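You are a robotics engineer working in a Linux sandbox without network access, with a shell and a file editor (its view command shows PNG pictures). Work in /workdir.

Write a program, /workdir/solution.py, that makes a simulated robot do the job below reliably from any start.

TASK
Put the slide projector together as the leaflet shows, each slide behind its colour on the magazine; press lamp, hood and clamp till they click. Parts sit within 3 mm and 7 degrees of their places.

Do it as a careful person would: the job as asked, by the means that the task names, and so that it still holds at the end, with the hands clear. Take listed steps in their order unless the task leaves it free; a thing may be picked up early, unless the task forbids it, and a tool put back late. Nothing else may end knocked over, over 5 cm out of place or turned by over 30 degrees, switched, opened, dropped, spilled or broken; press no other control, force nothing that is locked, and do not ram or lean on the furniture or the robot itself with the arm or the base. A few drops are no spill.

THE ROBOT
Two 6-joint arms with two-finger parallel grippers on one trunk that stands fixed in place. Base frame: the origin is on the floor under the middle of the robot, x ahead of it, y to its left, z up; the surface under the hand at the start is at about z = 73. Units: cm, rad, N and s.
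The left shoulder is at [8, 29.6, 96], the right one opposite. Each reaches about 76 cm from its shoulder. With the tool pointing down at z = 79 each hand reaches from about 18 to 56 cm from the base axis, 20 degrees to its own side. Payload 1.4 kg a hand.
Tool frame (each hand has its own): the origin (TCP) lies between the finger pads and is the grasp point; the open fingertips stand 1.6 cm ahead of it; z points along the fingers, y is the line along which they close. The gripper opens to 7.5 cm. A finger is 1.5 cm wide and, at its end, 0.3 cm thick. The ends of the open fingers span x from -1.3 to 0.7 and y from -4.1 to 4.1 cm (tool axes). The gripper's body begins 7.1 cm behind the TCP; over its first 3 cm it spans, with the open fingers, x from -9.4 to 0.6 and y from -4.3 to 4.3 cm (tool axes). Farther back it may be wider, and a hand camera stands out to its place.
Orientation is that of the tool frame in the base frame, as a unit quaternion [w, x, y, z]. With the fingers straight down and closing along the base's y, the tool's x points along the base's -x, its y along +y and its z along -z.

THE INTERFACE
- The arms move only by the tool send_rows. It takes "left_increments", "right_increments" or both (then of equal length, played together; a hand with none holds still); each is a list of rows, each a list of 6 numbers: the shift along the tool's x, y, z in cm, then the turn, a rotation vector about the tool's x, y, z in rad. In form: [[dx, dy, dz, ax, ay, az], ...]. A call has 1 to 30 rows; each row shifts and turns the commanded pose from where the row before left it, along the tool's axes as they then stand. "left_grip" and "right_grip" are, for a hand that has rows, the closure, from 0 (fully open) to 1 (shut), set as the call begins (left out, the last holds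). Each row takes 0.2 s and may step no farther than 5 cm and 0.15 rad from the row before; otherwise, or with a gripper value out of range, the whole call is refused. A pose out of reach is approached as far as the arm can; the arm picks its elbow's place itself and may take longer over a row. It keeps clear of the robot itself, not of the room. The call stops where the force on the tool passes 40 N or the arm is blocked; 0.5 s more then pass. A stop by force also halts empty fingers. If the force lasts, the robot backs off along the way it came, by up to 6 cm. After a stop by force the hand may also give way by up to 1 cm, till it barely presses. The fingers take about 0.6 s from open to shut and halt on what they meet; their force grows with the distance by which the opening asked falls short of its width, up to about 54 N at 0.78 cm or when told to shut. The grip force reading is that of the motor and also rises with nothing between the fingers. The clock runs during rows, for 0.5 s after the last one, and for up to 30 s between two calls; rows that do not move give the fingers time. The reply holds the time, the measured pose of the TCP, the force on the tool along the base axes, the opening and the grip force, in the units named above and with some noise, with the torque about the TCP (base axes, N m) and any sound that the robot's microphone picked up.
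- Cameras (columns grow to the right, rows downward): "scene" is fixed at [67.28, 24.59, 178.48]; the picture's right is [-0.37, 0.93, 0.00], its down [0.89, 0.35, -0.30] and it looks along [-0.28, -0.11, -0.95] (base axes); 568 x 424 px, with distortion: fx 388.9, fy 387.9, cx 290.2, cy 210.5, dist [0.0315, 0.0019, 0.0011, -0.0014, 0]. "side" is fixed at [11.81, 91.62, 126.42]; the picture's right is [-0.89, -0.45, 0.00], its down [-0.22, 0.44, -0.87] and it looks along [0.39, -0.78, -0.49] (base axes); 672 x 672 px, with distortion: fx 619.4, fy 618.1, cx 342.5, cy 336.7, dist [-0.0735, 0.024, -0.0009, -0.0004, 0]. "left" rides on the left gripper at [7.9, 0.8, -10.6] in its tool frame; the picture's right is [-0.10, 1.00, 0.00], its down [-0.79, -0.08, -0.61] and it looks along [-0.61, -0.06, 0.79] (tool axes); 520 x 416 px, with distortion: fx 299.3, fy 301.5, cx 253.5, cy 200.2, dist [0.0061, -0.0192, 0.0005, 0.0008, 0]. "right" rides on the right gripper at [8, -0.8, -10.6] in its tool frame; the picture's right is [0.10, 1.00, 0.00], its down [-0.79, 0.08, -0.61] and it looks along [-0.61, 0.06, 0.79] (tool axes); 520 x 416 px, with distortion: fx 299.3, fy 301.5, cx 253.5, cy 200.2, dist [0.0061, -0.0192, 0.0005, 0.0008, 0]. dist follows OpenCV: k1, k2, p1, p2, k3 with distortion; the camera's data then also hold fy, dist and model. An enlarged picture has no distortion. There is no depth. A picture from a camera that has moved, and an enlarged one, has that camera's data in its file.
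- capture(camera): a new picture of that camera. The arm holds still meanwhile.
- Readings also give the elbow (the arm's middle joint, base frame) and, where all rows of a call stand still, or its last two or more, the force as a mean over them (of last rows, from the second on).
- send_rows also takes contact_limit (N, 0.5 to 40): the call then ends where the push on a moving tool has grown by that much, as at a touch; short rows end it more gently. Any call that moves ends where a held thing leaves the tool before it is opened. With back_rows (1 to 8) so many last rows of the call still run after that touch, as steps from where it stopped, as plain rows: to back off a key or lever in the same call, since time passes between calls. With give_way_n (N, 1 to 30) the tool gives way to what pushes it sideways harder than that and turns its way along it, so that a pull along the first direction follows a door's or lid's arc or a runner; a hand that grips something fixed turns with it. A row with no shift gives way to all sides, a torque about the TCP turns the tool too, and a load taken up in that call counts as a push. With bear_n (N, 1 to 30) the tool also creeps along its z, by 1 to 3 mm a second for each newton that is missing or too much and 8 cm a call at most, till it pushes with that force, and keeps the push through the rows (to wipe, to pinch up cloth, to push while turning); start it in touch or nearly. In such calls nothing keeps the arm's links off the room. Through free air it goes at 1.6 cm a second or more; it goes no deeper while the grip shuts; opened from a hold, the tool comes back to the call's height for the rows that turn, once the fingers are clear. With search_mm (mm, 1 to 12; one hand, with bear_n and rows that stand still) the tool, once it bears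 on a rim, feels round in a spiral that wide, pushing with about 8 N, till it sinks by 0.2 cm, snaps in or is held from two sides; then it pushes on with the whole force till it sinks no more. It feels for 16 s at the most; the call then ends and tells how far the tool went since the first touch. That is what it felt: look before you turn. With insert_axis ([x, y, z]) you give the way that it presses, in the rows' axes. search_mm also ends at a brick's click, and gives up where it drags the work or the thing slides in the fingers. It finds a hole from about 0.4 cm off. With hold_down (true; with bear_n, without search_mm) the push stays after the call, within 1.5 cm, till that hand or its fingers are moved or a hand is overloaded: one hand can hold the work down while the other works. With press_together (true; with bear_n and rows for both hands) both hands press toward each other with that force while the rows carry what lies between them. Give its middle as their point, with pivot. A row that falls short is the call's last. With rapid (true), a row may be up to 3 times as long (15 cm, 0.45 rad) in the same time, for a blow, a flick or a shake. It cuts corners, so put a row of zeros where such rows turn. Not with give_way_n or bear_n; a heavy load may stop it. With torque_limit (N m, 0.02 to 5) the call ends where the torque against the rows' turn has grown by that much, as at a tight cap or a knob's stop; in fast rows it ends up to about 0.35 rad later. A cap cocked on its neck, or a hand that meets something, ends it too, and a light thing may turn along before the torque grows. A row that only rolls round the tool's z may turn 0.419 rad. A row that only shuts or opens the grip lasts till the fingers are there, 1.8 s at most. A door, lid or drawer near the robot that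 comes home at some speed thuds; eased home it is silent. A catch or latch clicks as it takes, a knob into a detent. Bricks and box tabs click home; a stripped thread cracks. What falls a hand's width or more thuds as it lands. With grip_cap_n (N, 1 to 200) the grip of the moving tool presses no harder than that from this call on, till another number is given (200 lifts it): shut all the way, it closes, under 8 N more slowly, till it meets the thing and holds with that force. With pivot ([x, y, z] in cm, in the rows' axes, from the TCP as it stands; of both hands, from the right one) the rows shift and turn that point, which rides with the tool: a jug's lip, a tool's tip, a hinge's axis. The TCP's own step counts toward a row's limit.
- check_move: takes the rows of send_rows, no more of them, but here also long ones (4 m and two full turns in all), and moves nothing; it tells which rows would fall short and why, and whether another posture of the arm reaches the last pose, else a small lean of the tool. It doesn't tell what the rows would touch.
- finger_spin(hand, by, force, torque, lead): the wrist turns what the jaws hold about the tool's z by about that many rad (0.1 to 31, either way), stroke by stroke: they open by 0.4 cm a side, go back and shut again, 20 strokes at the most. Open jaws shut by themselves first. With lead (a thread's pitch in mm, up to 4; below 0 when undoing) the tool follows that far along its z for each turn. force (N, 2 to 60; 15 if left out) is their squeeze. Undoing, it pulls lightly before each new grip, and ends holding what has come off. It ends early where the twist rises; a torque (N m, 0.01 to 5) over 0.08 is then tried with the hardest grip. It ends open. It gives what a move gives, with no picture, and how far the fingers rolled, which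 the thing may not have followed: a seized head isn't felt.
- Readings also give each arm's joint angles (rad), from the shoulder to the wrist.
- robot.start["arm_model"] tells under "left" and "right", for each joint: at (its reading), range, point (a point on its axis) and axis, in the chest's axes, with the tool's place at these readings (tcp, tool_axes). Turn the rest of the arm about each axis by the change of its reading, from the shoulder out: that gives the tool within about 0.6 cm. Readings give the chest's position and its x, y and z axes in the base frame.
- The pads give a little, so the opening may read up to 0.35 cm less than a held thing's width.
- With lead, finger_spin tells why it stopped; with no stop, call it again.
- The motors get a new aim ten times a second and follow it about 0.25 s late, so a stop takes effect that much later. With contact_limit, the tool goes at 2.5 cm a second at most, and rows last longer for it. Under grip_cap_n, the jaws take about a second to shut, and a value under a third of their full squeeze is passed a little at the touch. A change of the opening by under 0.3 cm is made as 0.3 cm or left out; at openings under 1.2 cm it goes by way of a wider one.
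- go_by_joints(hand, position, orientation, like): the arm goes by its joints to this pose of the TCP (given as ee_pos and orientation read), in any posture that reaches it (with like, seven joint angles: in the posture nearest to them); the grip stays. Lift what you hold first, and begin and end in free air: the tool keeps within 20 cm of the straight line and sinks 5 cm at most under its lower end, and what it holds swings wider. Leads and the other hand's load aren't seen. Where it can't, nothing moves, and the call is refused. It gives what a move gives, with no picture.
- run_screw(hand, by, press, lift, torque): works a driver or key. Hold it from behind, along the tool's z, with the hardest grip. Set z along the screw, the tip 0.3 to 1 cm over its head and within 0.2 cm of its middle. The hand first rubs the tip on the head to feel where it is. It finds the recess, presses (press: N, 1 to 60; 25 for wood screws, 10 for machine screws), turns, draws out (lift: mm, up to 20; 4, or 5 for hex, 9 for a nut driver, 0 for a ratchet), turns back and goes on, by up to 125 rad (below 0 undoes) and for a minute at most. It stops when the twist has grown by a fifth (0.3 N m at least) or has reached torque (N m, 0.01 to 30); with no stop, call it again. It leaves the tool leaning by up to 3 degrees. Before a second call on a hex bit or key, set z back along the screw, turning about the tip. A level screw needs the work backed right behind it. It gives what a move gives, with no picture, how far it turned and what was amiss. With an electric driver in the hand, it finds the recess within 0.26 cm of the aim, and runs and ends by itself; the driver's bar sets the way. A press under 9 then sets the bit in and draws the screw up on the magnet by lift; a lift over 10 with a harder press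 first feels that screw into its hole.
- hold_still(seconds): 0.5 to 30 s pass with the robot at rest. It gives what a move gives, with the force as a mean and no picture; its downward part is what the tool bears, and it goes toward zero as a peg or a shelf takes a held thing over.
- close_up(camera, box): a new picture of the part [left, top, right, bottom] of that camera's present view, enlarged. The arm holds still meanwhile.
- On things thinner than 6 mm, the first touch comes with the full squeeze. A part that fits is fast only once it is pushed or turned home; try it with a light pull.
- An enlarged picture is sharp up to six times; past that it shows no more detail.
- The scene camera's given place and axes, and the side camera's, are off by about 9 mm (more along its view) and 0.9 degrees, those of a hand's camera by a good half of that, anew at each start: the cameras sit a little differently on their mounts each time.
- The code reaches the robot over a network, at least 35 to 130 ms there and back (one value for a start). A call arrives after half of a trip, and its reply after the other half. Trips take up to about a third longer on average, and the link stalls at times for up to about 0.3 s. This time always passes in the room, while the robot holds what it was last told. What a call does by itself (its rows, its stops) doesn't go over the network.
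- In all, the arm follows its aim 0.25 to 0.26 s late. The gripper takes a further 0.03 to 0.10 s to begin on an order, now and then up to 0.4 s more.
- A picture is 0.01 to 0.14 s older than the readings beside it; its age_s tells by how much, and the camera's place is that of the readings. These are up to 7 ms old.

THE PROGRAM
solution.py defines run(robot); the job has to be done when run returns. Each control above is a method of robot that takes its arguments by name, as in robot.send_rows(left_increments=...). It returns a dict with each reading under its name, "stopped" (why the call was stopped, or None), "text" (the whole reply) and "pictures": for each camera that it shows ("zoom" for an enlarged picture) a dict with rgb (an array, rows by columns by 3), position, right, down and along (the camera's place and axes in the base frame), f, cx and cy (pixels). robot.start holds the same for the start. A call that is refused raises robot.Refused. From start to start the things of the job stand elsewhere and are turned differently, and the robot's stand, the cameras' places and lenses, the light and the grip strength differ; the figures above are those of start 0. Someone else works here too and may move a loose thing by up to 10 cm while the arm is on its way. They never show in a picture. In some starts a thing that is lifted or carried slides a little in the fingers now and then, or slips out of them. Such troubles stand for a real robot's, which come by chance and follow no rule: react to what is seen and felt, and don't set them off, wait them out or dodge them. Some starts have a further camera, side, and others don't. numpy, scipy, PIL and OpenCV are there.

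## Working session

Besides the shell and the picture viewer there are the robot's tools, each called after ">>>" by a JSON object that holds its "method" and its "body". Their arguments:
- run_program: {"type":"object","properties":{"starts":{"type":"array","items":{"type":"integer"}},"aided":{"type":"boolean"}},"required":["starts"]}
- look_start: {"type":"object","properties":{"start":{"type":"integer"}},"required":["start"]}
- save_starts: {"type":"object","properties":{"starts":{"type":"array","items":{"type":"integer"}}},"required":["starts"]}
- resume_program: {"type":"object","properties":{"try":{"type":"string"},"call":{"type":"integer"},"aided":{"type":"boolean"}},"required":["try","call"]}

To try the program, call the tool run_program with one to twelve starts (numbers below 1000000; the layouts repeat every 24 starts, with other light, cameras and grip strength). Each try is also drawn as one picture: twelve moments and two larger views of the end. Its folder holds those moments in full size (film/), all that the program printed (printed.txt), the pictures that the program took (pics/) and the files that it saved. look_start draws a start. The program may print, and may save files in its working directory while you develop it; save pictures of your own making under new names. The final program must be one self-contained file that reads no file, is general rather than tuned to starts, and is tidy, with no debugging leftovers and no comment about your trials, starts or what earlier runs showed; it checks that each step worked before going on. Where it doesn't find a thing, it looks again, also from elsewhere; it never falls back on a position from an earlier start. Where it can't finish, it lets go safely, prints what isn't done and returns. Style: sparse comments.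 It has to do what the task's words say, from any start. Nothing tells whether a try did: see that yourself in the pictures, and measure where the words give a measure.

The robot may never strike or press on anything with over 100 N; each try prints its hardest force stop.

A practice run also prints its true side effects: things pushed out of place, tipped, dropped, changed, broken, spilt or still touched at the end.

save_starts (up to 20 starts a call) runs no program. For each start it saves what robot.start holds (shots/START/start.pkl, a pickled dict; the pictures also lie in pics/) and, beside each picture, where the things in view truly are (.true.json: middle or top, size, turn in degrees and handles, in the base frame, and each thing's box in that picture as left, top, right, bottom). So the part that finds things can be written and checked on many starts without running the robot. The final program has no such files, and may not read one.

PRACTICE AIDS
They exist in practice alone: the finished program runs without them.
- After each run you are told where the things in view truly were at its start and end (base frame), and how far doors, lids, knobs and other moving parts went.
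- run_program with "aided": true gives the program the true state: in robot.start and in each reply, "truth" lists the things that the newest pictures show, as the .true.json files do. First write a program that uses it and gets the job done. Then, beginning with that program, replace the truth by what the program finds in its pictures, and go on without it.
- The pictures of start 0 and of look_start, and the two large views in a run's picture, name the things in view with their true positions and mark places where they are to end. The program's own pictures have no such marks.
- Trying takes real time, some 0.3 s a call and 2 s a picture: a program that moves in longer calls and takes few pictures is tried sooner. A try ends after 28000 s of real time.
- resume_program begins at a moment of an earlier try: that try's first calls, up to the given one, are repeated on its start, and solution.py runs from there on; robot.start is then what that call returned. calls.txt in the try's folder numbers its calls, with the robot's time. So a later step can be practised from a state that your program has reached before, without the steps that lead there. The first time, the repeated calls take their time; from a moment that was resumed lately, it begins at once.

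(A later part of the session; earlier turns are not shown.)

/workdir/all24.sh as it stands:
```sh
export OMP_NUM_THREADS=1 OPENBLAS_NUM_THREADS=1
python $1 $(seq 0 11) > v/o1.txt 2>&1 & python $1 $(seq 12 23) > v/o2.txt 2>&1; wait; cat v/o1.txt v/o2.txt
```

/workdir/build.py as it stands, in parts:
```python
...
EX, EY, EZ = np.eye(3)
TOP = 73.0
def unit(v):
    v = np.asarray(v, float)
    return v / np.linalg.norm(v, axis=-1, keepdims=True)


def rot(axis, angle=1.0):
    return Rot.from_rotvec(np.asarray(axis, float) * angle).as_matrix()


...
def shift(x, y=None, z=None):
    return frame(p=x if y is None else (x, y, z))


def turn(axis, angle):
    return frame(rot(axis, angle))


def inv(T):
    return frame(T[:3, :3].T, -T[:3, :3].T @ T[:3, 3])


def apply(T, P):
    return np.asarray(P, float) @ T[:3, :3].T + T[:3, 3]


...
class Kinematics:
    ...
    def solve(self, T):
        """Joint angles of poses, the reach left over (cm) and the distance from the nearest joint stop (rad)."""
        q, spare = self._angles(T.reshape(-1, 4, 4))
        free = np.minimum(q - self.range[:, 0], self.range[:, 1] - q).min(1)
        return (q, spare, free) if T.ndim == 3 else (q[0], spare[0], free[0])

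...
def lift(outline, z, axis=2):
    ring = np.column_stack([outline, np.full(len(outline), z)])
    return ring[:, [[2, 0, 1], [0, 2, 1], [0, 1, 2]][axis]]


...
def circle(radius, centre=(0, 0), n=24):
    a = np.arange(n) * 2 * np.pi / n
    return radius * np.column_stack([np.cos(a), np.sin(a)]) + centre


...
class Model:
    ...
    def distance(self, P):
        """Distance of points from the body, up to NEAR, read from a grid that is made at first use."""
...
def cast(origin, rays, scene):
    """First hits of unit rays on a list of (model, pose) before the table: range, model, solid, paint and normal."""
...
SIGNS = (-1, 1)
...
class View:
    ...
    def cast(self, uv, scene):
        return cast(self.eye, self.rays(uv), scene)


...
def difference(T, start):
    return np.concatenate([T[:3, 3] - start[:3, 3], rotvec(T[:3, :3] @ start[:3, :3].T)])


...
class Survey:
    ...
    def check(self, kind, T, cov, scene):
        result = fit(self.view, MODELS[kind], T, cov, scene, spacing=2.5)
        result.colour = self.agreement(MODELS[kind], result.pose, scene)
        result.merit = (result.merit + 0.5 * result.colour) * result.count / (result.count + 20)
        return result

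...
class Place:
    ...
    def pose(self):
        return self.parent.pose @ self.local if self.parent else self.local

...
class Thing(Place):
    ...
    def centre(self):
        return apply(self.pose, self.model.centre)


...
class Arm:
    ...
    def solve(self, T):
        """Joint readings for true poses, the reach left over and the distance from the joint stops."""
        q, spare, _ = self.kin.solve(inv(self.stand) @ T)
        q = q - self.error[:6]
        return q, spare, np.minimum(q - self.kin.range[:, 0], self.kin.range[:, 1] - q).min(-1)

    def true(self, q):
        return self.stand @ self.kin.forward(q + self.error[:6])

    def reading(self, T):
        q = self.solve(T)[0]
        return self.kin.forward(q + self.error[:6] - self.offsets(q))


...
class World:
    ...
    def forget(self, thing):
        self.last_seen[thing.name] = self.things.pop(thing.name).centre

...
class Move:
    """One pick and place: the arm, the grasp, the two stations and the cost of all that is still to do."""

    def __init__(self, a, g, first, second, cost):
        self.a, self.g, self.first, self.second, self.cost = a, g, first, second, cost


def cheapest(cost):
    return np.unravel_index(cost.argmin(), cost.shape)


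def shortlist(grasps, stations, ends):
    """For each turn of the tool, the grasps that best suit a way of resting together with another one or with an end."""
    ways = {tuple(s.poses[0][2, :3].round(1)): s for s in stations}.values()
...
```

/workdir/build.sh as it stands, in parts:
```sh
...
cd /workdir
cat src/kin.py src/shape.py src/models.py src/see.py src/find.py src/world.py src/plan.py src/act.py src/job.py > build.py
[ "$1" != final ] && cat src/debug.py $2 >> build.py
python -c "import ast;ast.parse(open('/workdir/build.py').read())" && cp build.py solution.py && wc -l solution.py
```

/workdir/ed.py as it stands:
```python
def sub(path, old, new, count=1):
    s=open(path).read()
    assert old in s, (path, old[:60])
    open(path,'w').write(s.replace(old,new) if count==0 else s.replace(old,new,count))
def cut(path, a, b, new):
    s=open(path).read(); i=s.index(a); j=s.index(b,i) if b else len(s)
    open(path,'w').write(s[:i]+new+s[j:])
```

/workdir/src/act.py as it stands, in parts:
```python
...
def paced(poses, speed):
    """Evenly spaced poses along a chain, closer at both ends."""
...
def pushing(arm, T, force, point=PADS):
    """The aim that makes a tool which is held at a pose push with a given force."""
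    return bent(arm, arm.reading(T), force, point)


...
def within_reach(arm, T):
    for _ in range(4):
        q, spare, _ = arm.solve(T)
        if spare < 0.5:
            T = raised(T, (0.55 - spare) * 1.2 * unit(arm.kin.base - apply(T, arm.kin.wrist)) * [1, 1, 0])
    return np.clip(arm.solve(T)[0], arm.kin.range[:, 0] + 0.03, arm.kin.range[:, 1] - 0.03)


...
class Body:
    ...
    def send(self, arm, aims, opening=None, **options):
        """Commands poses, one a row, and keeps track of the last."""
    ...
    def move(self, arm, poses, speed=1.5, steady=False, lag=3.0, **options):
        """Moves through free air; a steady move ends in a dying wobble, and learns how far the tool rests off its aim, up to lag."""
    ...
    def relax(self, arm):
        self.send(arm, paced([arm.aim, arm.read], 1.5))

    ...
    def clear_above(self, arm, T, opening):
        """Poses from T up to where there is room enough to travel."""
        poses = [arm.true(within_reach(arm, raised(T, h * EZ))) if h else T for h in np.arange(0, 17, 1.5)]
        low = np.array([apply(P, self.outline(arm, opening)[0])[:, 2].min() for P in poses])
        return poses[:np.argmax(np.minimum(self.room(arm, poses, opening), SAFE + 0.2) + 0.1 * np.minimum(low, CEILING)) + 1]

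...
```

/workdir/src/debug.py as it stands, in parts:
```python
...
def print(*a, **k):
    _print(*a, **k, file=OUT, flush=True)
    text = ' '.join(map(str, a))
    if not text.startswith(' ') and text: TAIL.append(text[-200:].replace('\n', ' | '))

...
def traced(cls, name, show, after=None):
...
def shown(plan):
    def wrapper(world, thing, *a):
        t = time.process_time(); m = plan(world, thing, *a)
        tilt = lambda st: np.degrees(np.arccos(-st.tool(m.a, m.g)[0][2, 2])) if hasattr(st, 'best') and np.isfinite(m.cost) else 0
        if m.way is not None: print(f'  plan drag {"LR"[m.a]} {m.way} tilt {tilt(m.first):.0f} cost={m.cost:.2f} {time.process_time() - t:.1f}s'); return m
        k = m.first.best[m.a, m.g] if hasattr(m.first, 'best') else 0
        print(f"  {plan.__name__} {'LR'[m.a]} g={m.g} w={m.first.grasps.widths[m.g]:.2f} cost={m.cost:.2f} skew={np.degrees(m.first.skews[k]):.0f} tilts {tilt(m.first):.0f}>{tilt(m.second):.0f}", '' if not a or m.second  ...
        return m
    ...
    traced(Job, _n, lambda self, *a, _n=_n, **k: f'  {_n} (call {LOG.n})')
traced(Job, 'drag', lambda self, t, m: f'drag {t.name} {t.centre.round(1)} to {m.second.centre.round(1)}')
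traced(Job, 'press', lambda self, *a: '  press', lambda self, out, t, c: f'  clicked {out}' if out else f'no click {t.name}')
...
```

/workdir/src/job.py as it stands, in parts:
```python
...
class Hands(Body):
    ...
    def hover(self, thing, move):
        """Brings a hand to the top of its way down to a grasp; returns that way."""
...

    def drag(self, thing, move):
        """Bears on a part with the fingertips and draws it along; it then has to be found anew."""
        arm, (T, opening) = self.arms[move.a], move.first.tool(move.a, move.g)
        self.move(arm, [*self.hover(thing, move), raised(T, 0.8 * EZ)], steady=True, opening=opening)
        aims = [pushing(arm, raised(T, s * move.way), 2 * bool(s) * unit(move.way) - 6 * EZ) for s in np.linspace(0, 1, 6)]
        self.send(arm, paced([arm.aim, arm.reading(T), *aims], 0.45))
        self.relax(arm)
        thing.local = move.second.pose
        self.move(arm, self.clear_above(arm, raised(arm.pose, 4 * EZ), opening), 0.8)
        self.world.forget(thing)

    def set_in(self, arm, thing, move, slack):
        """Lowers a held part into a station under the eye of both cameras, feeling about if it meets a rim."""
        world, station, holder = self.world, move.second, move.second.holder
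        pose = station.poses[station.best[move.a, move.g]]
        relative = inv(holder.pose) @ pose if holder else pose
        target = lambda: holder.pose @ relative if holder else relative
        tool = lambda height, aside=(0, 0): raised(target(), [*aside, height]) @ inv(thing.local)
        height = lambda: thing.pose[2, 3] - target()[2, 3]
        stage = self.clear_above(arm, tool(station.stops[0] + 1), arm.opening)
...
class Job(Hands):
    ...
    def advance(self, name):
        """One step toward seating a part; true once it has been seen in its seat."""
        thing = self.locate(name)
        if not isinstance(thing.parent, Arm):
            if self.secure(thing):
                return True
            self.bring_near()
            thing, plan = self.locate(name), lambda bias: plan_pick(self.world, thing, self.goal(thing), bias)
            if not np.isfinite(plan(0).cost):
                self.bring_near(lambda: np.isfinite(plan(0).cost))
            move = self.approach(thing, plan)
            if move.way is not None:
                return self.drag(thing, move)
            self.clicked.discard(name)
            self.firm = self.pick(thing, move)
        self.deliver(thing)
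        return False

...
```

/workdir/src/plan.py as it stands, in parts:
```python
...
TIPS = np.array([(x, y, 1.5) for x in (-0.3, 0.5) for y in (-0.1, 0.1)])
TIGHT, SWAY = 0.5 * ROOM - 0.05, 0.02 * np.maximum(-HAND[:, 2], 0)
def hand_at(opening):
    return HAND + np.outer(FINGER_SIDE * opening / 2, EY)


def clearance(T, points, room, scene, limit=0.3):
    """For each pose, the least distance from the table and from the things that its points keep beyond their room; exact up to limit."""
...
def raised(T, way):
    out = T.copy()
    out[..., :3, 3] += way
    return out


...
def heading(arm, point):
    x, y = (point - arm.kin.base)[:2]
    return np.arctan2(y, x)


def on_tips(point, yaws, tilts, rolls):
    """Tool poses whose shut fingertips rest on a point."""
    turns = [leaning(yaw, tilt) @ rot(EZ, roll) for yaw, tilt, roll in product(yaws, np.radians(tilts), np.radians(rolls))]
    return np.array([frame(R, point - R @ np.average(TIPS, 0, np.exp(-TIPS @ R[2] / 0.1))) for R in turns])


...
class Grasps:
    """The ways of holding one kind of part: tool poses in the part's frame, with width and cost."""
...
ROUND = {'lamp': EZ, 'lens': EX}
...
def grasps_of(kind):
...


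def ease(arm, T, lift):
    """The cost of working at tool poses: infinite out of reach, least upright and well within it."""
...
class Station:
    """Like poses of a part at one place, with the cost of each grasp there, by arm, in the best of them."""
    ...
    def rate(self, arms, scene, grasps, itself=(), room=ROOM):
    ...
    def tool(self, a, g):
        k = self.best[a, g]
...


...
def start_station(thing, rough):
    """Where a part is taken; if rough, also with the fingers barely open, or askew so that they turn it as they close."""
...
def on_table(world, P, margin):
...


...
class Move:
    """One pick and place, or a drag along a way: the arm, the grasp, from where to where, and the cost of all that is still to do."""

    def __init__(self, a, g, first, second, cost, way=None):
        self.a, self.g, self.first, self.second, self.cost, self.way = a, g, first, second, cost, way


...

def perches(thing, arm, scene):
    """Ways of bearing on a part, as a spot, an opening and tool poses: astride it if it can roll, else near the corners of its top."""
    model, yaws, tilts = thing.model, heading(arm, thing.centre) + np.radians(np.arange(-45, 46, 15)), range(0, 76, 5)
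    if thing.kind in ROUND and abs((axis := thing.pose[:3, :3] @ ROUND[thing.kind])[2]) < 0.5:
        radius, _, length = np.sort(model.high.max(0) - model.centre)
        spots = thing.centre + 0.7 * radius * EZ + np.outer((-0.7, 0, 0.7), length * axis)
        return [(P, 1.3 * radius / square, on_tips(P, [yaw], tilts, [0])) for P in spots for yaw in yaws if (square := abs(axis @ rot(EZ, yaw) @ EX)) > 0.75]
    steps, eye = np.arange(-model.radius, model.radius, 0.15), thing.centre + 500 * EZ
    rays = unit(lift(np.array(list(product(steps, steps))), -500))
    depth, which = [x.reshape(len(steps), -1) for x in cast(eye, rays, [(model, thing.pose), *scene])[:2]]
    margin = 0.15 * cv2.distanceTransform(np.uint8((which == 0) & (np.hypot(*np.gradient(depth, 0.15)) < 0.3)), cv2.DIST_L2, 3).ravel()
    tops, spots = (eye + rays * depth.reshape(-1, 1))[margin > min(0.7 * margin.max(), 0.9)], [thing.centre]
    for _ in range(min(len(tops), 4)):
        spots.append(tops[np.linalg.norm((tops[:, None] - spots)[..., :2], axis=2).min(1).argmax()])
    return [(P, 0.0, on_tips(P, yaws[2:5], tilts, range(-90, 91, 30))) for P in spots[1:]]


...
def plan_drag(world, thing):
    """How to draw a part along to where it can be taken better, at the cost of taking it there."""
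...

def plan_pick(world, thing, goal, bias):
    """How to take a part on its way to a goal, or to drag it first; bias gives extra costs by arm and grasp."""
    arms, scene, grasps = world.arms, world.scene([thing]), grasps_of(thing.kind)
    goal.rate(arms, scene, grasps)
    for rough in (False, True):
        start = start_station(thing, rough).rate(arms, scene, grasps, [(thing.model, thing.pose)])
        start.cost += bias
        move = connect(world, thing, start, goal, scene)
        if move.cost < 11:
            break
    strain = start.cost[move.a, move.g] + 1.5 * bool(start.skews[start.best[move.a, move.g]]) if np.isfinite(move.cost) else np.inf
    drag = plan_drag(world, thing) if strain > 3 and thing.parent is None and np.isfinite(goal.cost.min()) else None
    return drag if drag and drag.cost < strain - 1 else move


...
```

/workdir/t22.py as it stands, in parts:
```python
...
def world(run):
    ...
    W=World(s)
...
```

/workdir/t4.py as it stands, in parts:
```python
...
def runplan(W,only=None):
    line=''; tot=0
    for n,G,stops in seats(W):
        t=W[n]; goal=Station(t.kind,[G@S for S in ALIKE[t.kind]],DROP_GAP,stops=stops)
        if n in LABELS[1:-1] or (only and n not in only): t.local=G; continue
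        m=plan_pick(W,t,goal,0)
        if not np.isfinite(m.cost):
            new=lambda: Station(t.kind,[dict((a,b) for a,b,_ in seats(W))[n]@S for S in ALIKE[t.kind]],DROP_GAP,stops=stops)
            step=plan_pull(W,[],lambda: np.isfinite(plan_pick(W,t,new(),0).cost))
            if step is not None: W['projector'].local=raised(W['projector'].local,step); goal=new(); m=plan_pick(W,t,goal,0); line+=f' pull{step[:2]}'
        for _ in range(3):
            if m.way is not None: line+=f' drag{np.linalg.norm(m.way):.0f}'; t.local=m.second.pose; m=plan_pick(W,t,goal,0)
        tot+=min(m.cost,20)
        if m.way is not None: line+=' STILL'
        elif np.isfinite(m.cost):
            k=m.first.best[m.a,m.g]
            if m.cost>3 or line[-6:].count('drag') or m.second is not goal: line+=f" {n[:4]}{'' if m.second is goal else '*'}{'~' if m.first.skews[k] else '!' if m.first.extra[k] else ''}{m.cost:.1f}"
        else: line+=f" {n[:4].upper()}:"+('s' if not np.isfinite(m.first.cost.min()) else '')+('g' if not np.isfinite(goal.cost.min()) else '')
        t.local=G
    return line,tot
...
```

View /workdir/v/a.png

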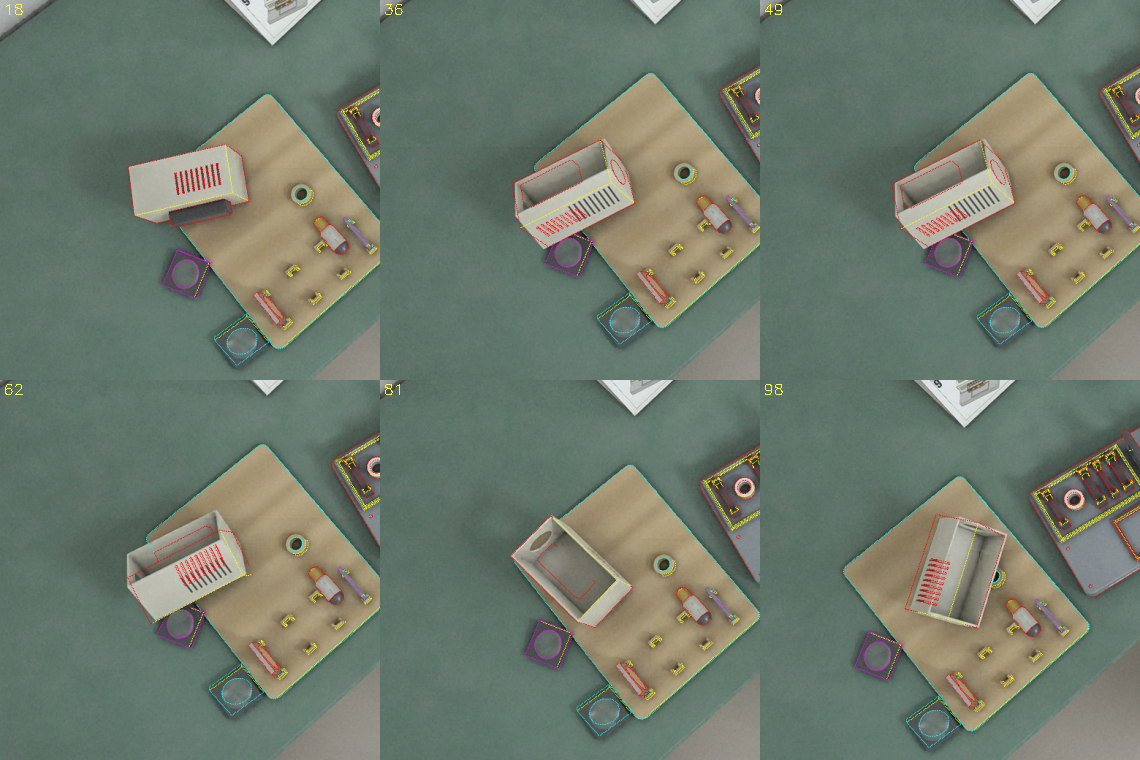

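```bash
cd /workdir
python - <<'E'
from ed import *
cut('src/plan.py','def perches(','def plan_pick(','''def perches(thing, scene):
    """Spots near the corners of a part's top that fingertips can bear on."""
    steps, eye = np.arange(-thing.model.radius, thing.model.radius, 0.15), thing.centre + 500 * EZ
    rays = unit(lift(np.array(list(product(steps, steps))), -500))
    depth, which = [x.reshape(len(steps), -1) for x in cast(eye, rays, [(thing.model, thing.pose), *scene])[:2]]
    margin = 0.15 * cv2.distanceTransform(np.uint8((which == 0) & (np.hypot(*np.gradient(depth, 0.15)) < 0.3)), cv2.DIST_L2, 3).ravel()
    tops, spots = (eye + rays * depth.reshape(-1, 1))[margin > min(0.7 * margin.max(), 0.9)], [thing.centre]
    for _ in range(min(len(tops), 4)):
        spots.append(tops[np.linalg.norm((tops[:, None] - spots)[..., :2], axis=2).min(1).argmax()])
    return spots[1:]


def trailing(thing, spot, way, swings, curves=False):
    """How a spot on a part and the part itself move, centimetre by centimetre, when the spot is led along."""
    spots, poses = [spot], [thing.pose]
    for _ in range(10):
        lever = (spots[-1] - apply(poses[-1], thing.model.centre)) * [1, 1, 0]
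        angle = swings * np.cross(lever, way)[2] / (lever @ lever + 0.4 * thing.model.radius ** 2)
        poses.append(shift(spots[-1] + way) @ turn(EZ, angle) @ shift(-spots[-1]) @ poses[-1])
        spots.append(spots[-1] + way)
        way = rot(EZ, angle * curves) @ way
    return np.array(spots) - spot, np.array(poses)


def strokes(thing, arm, scene):
    """Ways to move a part without taking it: tool poses, opening, downward force, and the paths of the tool and of the part."""
    model, R, ways = thing.model, thing.pose[:3, :3], lift(circle(1, n=18), 0)
    halves, bottom = model.high.max(0) - model.centre, apply(thing.pose, model.points)[:, 2].min()
    yaws, tilts, rolls = heading(arm, thing.centre) + np.radians(np.arange(-45, 46, 15)), range(0, 76, 5), range(-90, 91, 30)
    if thing.kind in ROUND and abs((axis := R @ ROUND[thing.kind])[2]) < 0.5:
        # What can roll is drawn along with the fingers astride it.
        for P, yaw in product(thing.centre + 0.7 * halves.min() * EZ + np.outer((-0.7, 0, 0.7), halves.max() * axis), yaws):
            if (square := abs(axis @ rot(EZ, yaw) @ EX)) > 0.75:
                yield on_tips(P, [yaw], tilts, [0]), 1.3 * halves.min() / square, 3.5, [trailing(thing, P, way, 0) for way in ways]
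        return
    # Drawn by its top, a part tips unless it reaches well ahead of the fingers.
    for P in perches(thing, scene):
        ahead = (P + ways * 0.9 * (P[2] - bottom) - thing.centre) * [1, 1, 0] @ R
        yield on_tips(P, yaws[2:5], tilts, rolls), 0.0, 4.0, [trailing(thing, P, way, 0.3) for way in ways[(np.abs(ahead) < halves).all(1)]]
    level = np.argsort(np.abs(R[2]))[:2]
    for (i, j), s, t in product((level, level[::-1]), SIGNS, SIGNS):
        P, way = thing.centre + s * halves[i] * R[:, i] + t * (halves[j] - 1.2) * R[:, j], unit(-s * R[:, i] * [1, 1, 0])
        P[2] -= max(thing.centre[2] - bottom - 2.8, 0)
        if P[2] - bottom > 1 and model.distance(apply(inv(thing.pose), P[None]))[0] < 0.2:
            offsets, poses = trailing(thing, P, way, 1, True)
            yield on_tips(P - 1.5 * way, yaws[1:6], tilts, rolls), 0.0, 0.0, [(np.vstack([0 * way, offsets[1:n] + 1.3 * way]), poses[:n]) for n in (5, 7, 9, 11)]


def plan_stroke(world, thing):
    """How to push or draw a part to where it can be taken better, at the cost of taking it there."""
    scene, skin, choices = world.scene([thing]), apply(thing.pose, thing.model.skin(0.8)), []
    skin = apply(inv(thing.pose), np.maximum(skin, [-np.inf, -np.inf, np.quantile(world.level(skin), 0.9) + 0.5]))
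    for a, arm in enumerate(world.arms):
        for T, opening, force, paths in strokes(thing, arm, scene):
            hand, cost = hand_at(opening), ease(arm, T, 1.5)
            cost[clearance(raised(T, 0.25 * force * EZ), hand, 0.35 + 4 * SWAY, [(thing.model, thing.pose)]) <= 0] = np.inf
            T, cost = T[np.isfinite(cost)], cost[np.isfinite(cost)]
            for offsets, poses in paths if len(T) else ():
                room, tools = clearance(poses, skin, 0, scene), np.array([raised(T, way) for way in offsets])
                free = np.array([r > room[0] - 0.1 and on_table(world, P[:3, 3], thing.model.radius + 2) for r, P in zip(room, poses)])
                clear = np.minimum(clearance(tools, hand, TIGHT, scene), np.minimum(*arm.solve(tools.reshape(-1, 4, 4))[1:]) - 0.03) > 0
                lengths = np.cumprod(free[:, None] & clear.reshape(len(poses), -1), 0).sum(0) - 1
                slant = 0 if force else np.linalg.norm(T[:, :3, 2] - unit(offsets[-1]), axis=1)
                if (n := lengths[k := np.argmax(lengths - 0.5 * cost - 1.5 * slant)]) > 1:
                    start = Station(thing.kind, [thing.pose], 0)
                    start.grasps, start.best = Grasps([inv(thing.pose) @ T[k]], [opening], [0]), np.zeros((2, 1), int)
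                    far = max(np.linalg.norm((poses[n, :3, 3] - arm.kin.base)[:2]) - 45, 0)
                    strain = far / 12 + 0.2 * cost[k] + 0.03 * n + 0.04 * force * (T[k, 2, 3] - TOP)
                    choices.append(Stroke(a, start, Thing(thing.name, poses[n]), strain, offsets[:n + 1], force))
    choices, grasps = sorted(choices, key=lambda stroke: stroke.cost + stroke.force)[:40], grasps_of(thing.kind)
    for stroke in choices:
        there = start_station(stroke.second, False).rate(world.arms, scene, grasps, [(thing.model, stroke.second.pose)])
        stroke.cost += min((there.cost + grasps.costs).min(), 6)
    return min(choices, key=lambda stroke: stroke.cost, default=None)


''')
sub('src/plan.py','''    drag = plan_drag(world, thing) if''','''    stroke = plan_stroke(world, thing) if''')
sub('src/plan.py','''return drag if drag and drag.cost < strain - 1 else move''','''return stroke if stroke and stroke.cost < strain else move''')
sub('src/plan.py','or to drag it first','or to shift it first')
sub('src/plan.py','''    """One pick and place, or a drag along a way: the arm, the grasp, from where to where, and the cost of all that is still to do."""

    def __init__(self, a, g, first, second, cost, way=None):
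        self.a, self.g, self.first, self.second, self.cost, self.way = a, g, first, second, cost, way''','''    """One pick and place: the arm, the grasp, the two stations and the cost of all that is still to do."""

    def __init__(self, a, g, first, second, cost):
        self.a, self.g, self.first, self.second, self.cost = a, g, first, second, cost


class Stroke(Move):
    """A move in which the fingertips, bearing down with some force or none, lead a part along a way."""

    def __init__(self, a, first, end, cost, way, force):
        super().__init__(a, 0, first, end, cost)
        self.way, self.force = way, force''')
sub('src/job.py','''            if move.way is not None:
                return self.drag(thing, move)''','''            if isinstance(move, Stroke):
                return self.shove(thing, move)''')
cut('src/job.py','    def drag(','    def set_in(','''    def shove(self, thing, stroke):
        """Pushes or draws a part along with the fingertips; it then has to be found anew."""
        arm, (T, opening), last = self.arms[stroke.a], stroke.first.tool(stroke.a, 0), unit(stroke.way[-1] - stroke.way[-2])
        self.move(arm, [*self.hover(thing, stroke), raised(T, 0.2 * stroke.force * EZ)], steady=True, opening=opening)
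        aims = [pushing(arm, raised(T, way), stroke.force * (0.4 * way.any() * last - EZ)) for way in stroke.way]
        self.send(arm, paced([arm.aim, arm.reading(T), *aims], 0.45))
        self.relax(arm)
        thing.local, T = stroke.second.pose, raised(arm.pose, EZ if stroke.force else -1.5 * last)
        self.move(arm, [T, *self.clear_above(arm, arm.true(within_reach(arm, raised(T, 4 * EZ))), opening)], 0.8)
        self.world.forget(thing)

''')
sub('src/debug.py',"if m.way is not None: print(f'  plan drag {\"LR\"[m.a]} {m.way}","if isinstance(m, Stroke): print(f'  plan stroke {\"LR\"[m.a]} {m.way[-1]} F={m.force}")
sub('src/debug.py',"traced(Job, 'drag', lambda self, t, m: f'drag {t.name} {t.centre.round(1)} to {m.second.centre.round(1)}')","traced(Job, 'shove', lambda self, t, m: f'shove {t.name} F={m.force} {t.centre.round(1)} to {m.second.centre.round(1)} by {np.degrees(difference(m.second.pose, t.pose)[5]):.0f}')")
sub('t4.py',"if m.way is not None: line+=f' drag{np.linalg.norm(m.way):.0f}'","if isinstance(m,Stroke): line+=f' drag{m.force:.0f}N{np.linalg.norm(m.way[-1]):.0f}cm/{np.degrees(np.arccos(-m.first.tool(m.a,0)[0][2,2])):.0f}/{m.cost:.1f}'")
sub('t4.py',"if m.way is not None: line+=' STILL'","if isinstance(m,Stroke): line+=' STILL'")
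sub('t4.py',"line[-6:].count('drag')","line[-20:].count('drag')")
E
bash all24.sh t4.py | sed 's/w=.*|//' | grep "drag\|pull\[\|[A-Z][A-Z]\|~\|Error"
```

```text
1 x=40 pull [-9. -4.] L   drag0N11cm/35/1.2 hood0.5 clam*7.6 6s
5 x=48 pull [-11.  -4.] L   lamp*4.8 drag0N11cm/70/4.2 hood*11.4 clam*5.8 6s
16 x=46 pull [-4.  0.] R   lamp*4.8 drag4N10cm/30/2.8 hood*4.2 5s
18 x=43 pull [-11.  -2.] L   cond*5.3 hood~6.7 clam*8.2 8s
21 x=44 pull [-7.  0.] R   lamp*5.8 drag0N11cm/45/1.2 hood*7.7 clam*9.1 7s
22 x=51 pull [-12.  -4.] L   lamp*5.4 cond3.2 cond3.2 hood3.5 pull[-0.  4.] drag4N3cm/65/9.5 drag4N10cm/65/4.0 lens1.3 9s
23 x=49 pull [-6.  4.] L   drag0N11cm/70/3.6 hood*7.6 clam*11.2 maga*3.8 9s
```

```bash
cd /workdir && wc -l src/*.py && cat build.sh
```

```text
   326 src/act.py
   113 src/debug.py
    74 src/exp_base.py
   147 src/find.py
   476 src/job.py
   120 src/kin.py
   131 src/models.py
   148 src/models_param.py
   507 src/plan.py
   258 src/see.py
   157 src/shape.py
   376 src/world.py
  2833 total
#!/bin/bash
# build.sh [dev|final] [extra file]
cd /workdir
cat src/kin.py src/shape.py src/models.py src/see.py src/find.py src/world.py src/plan.py src/act.py src/job.py > build.py
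[ "$1" != final ] && cat src/debug.py $2 >> build.py
python -c "import ast;ast.parse(open('/workdir/build.py').read())" && cp build.py solution.py && wc -l solution.py
```

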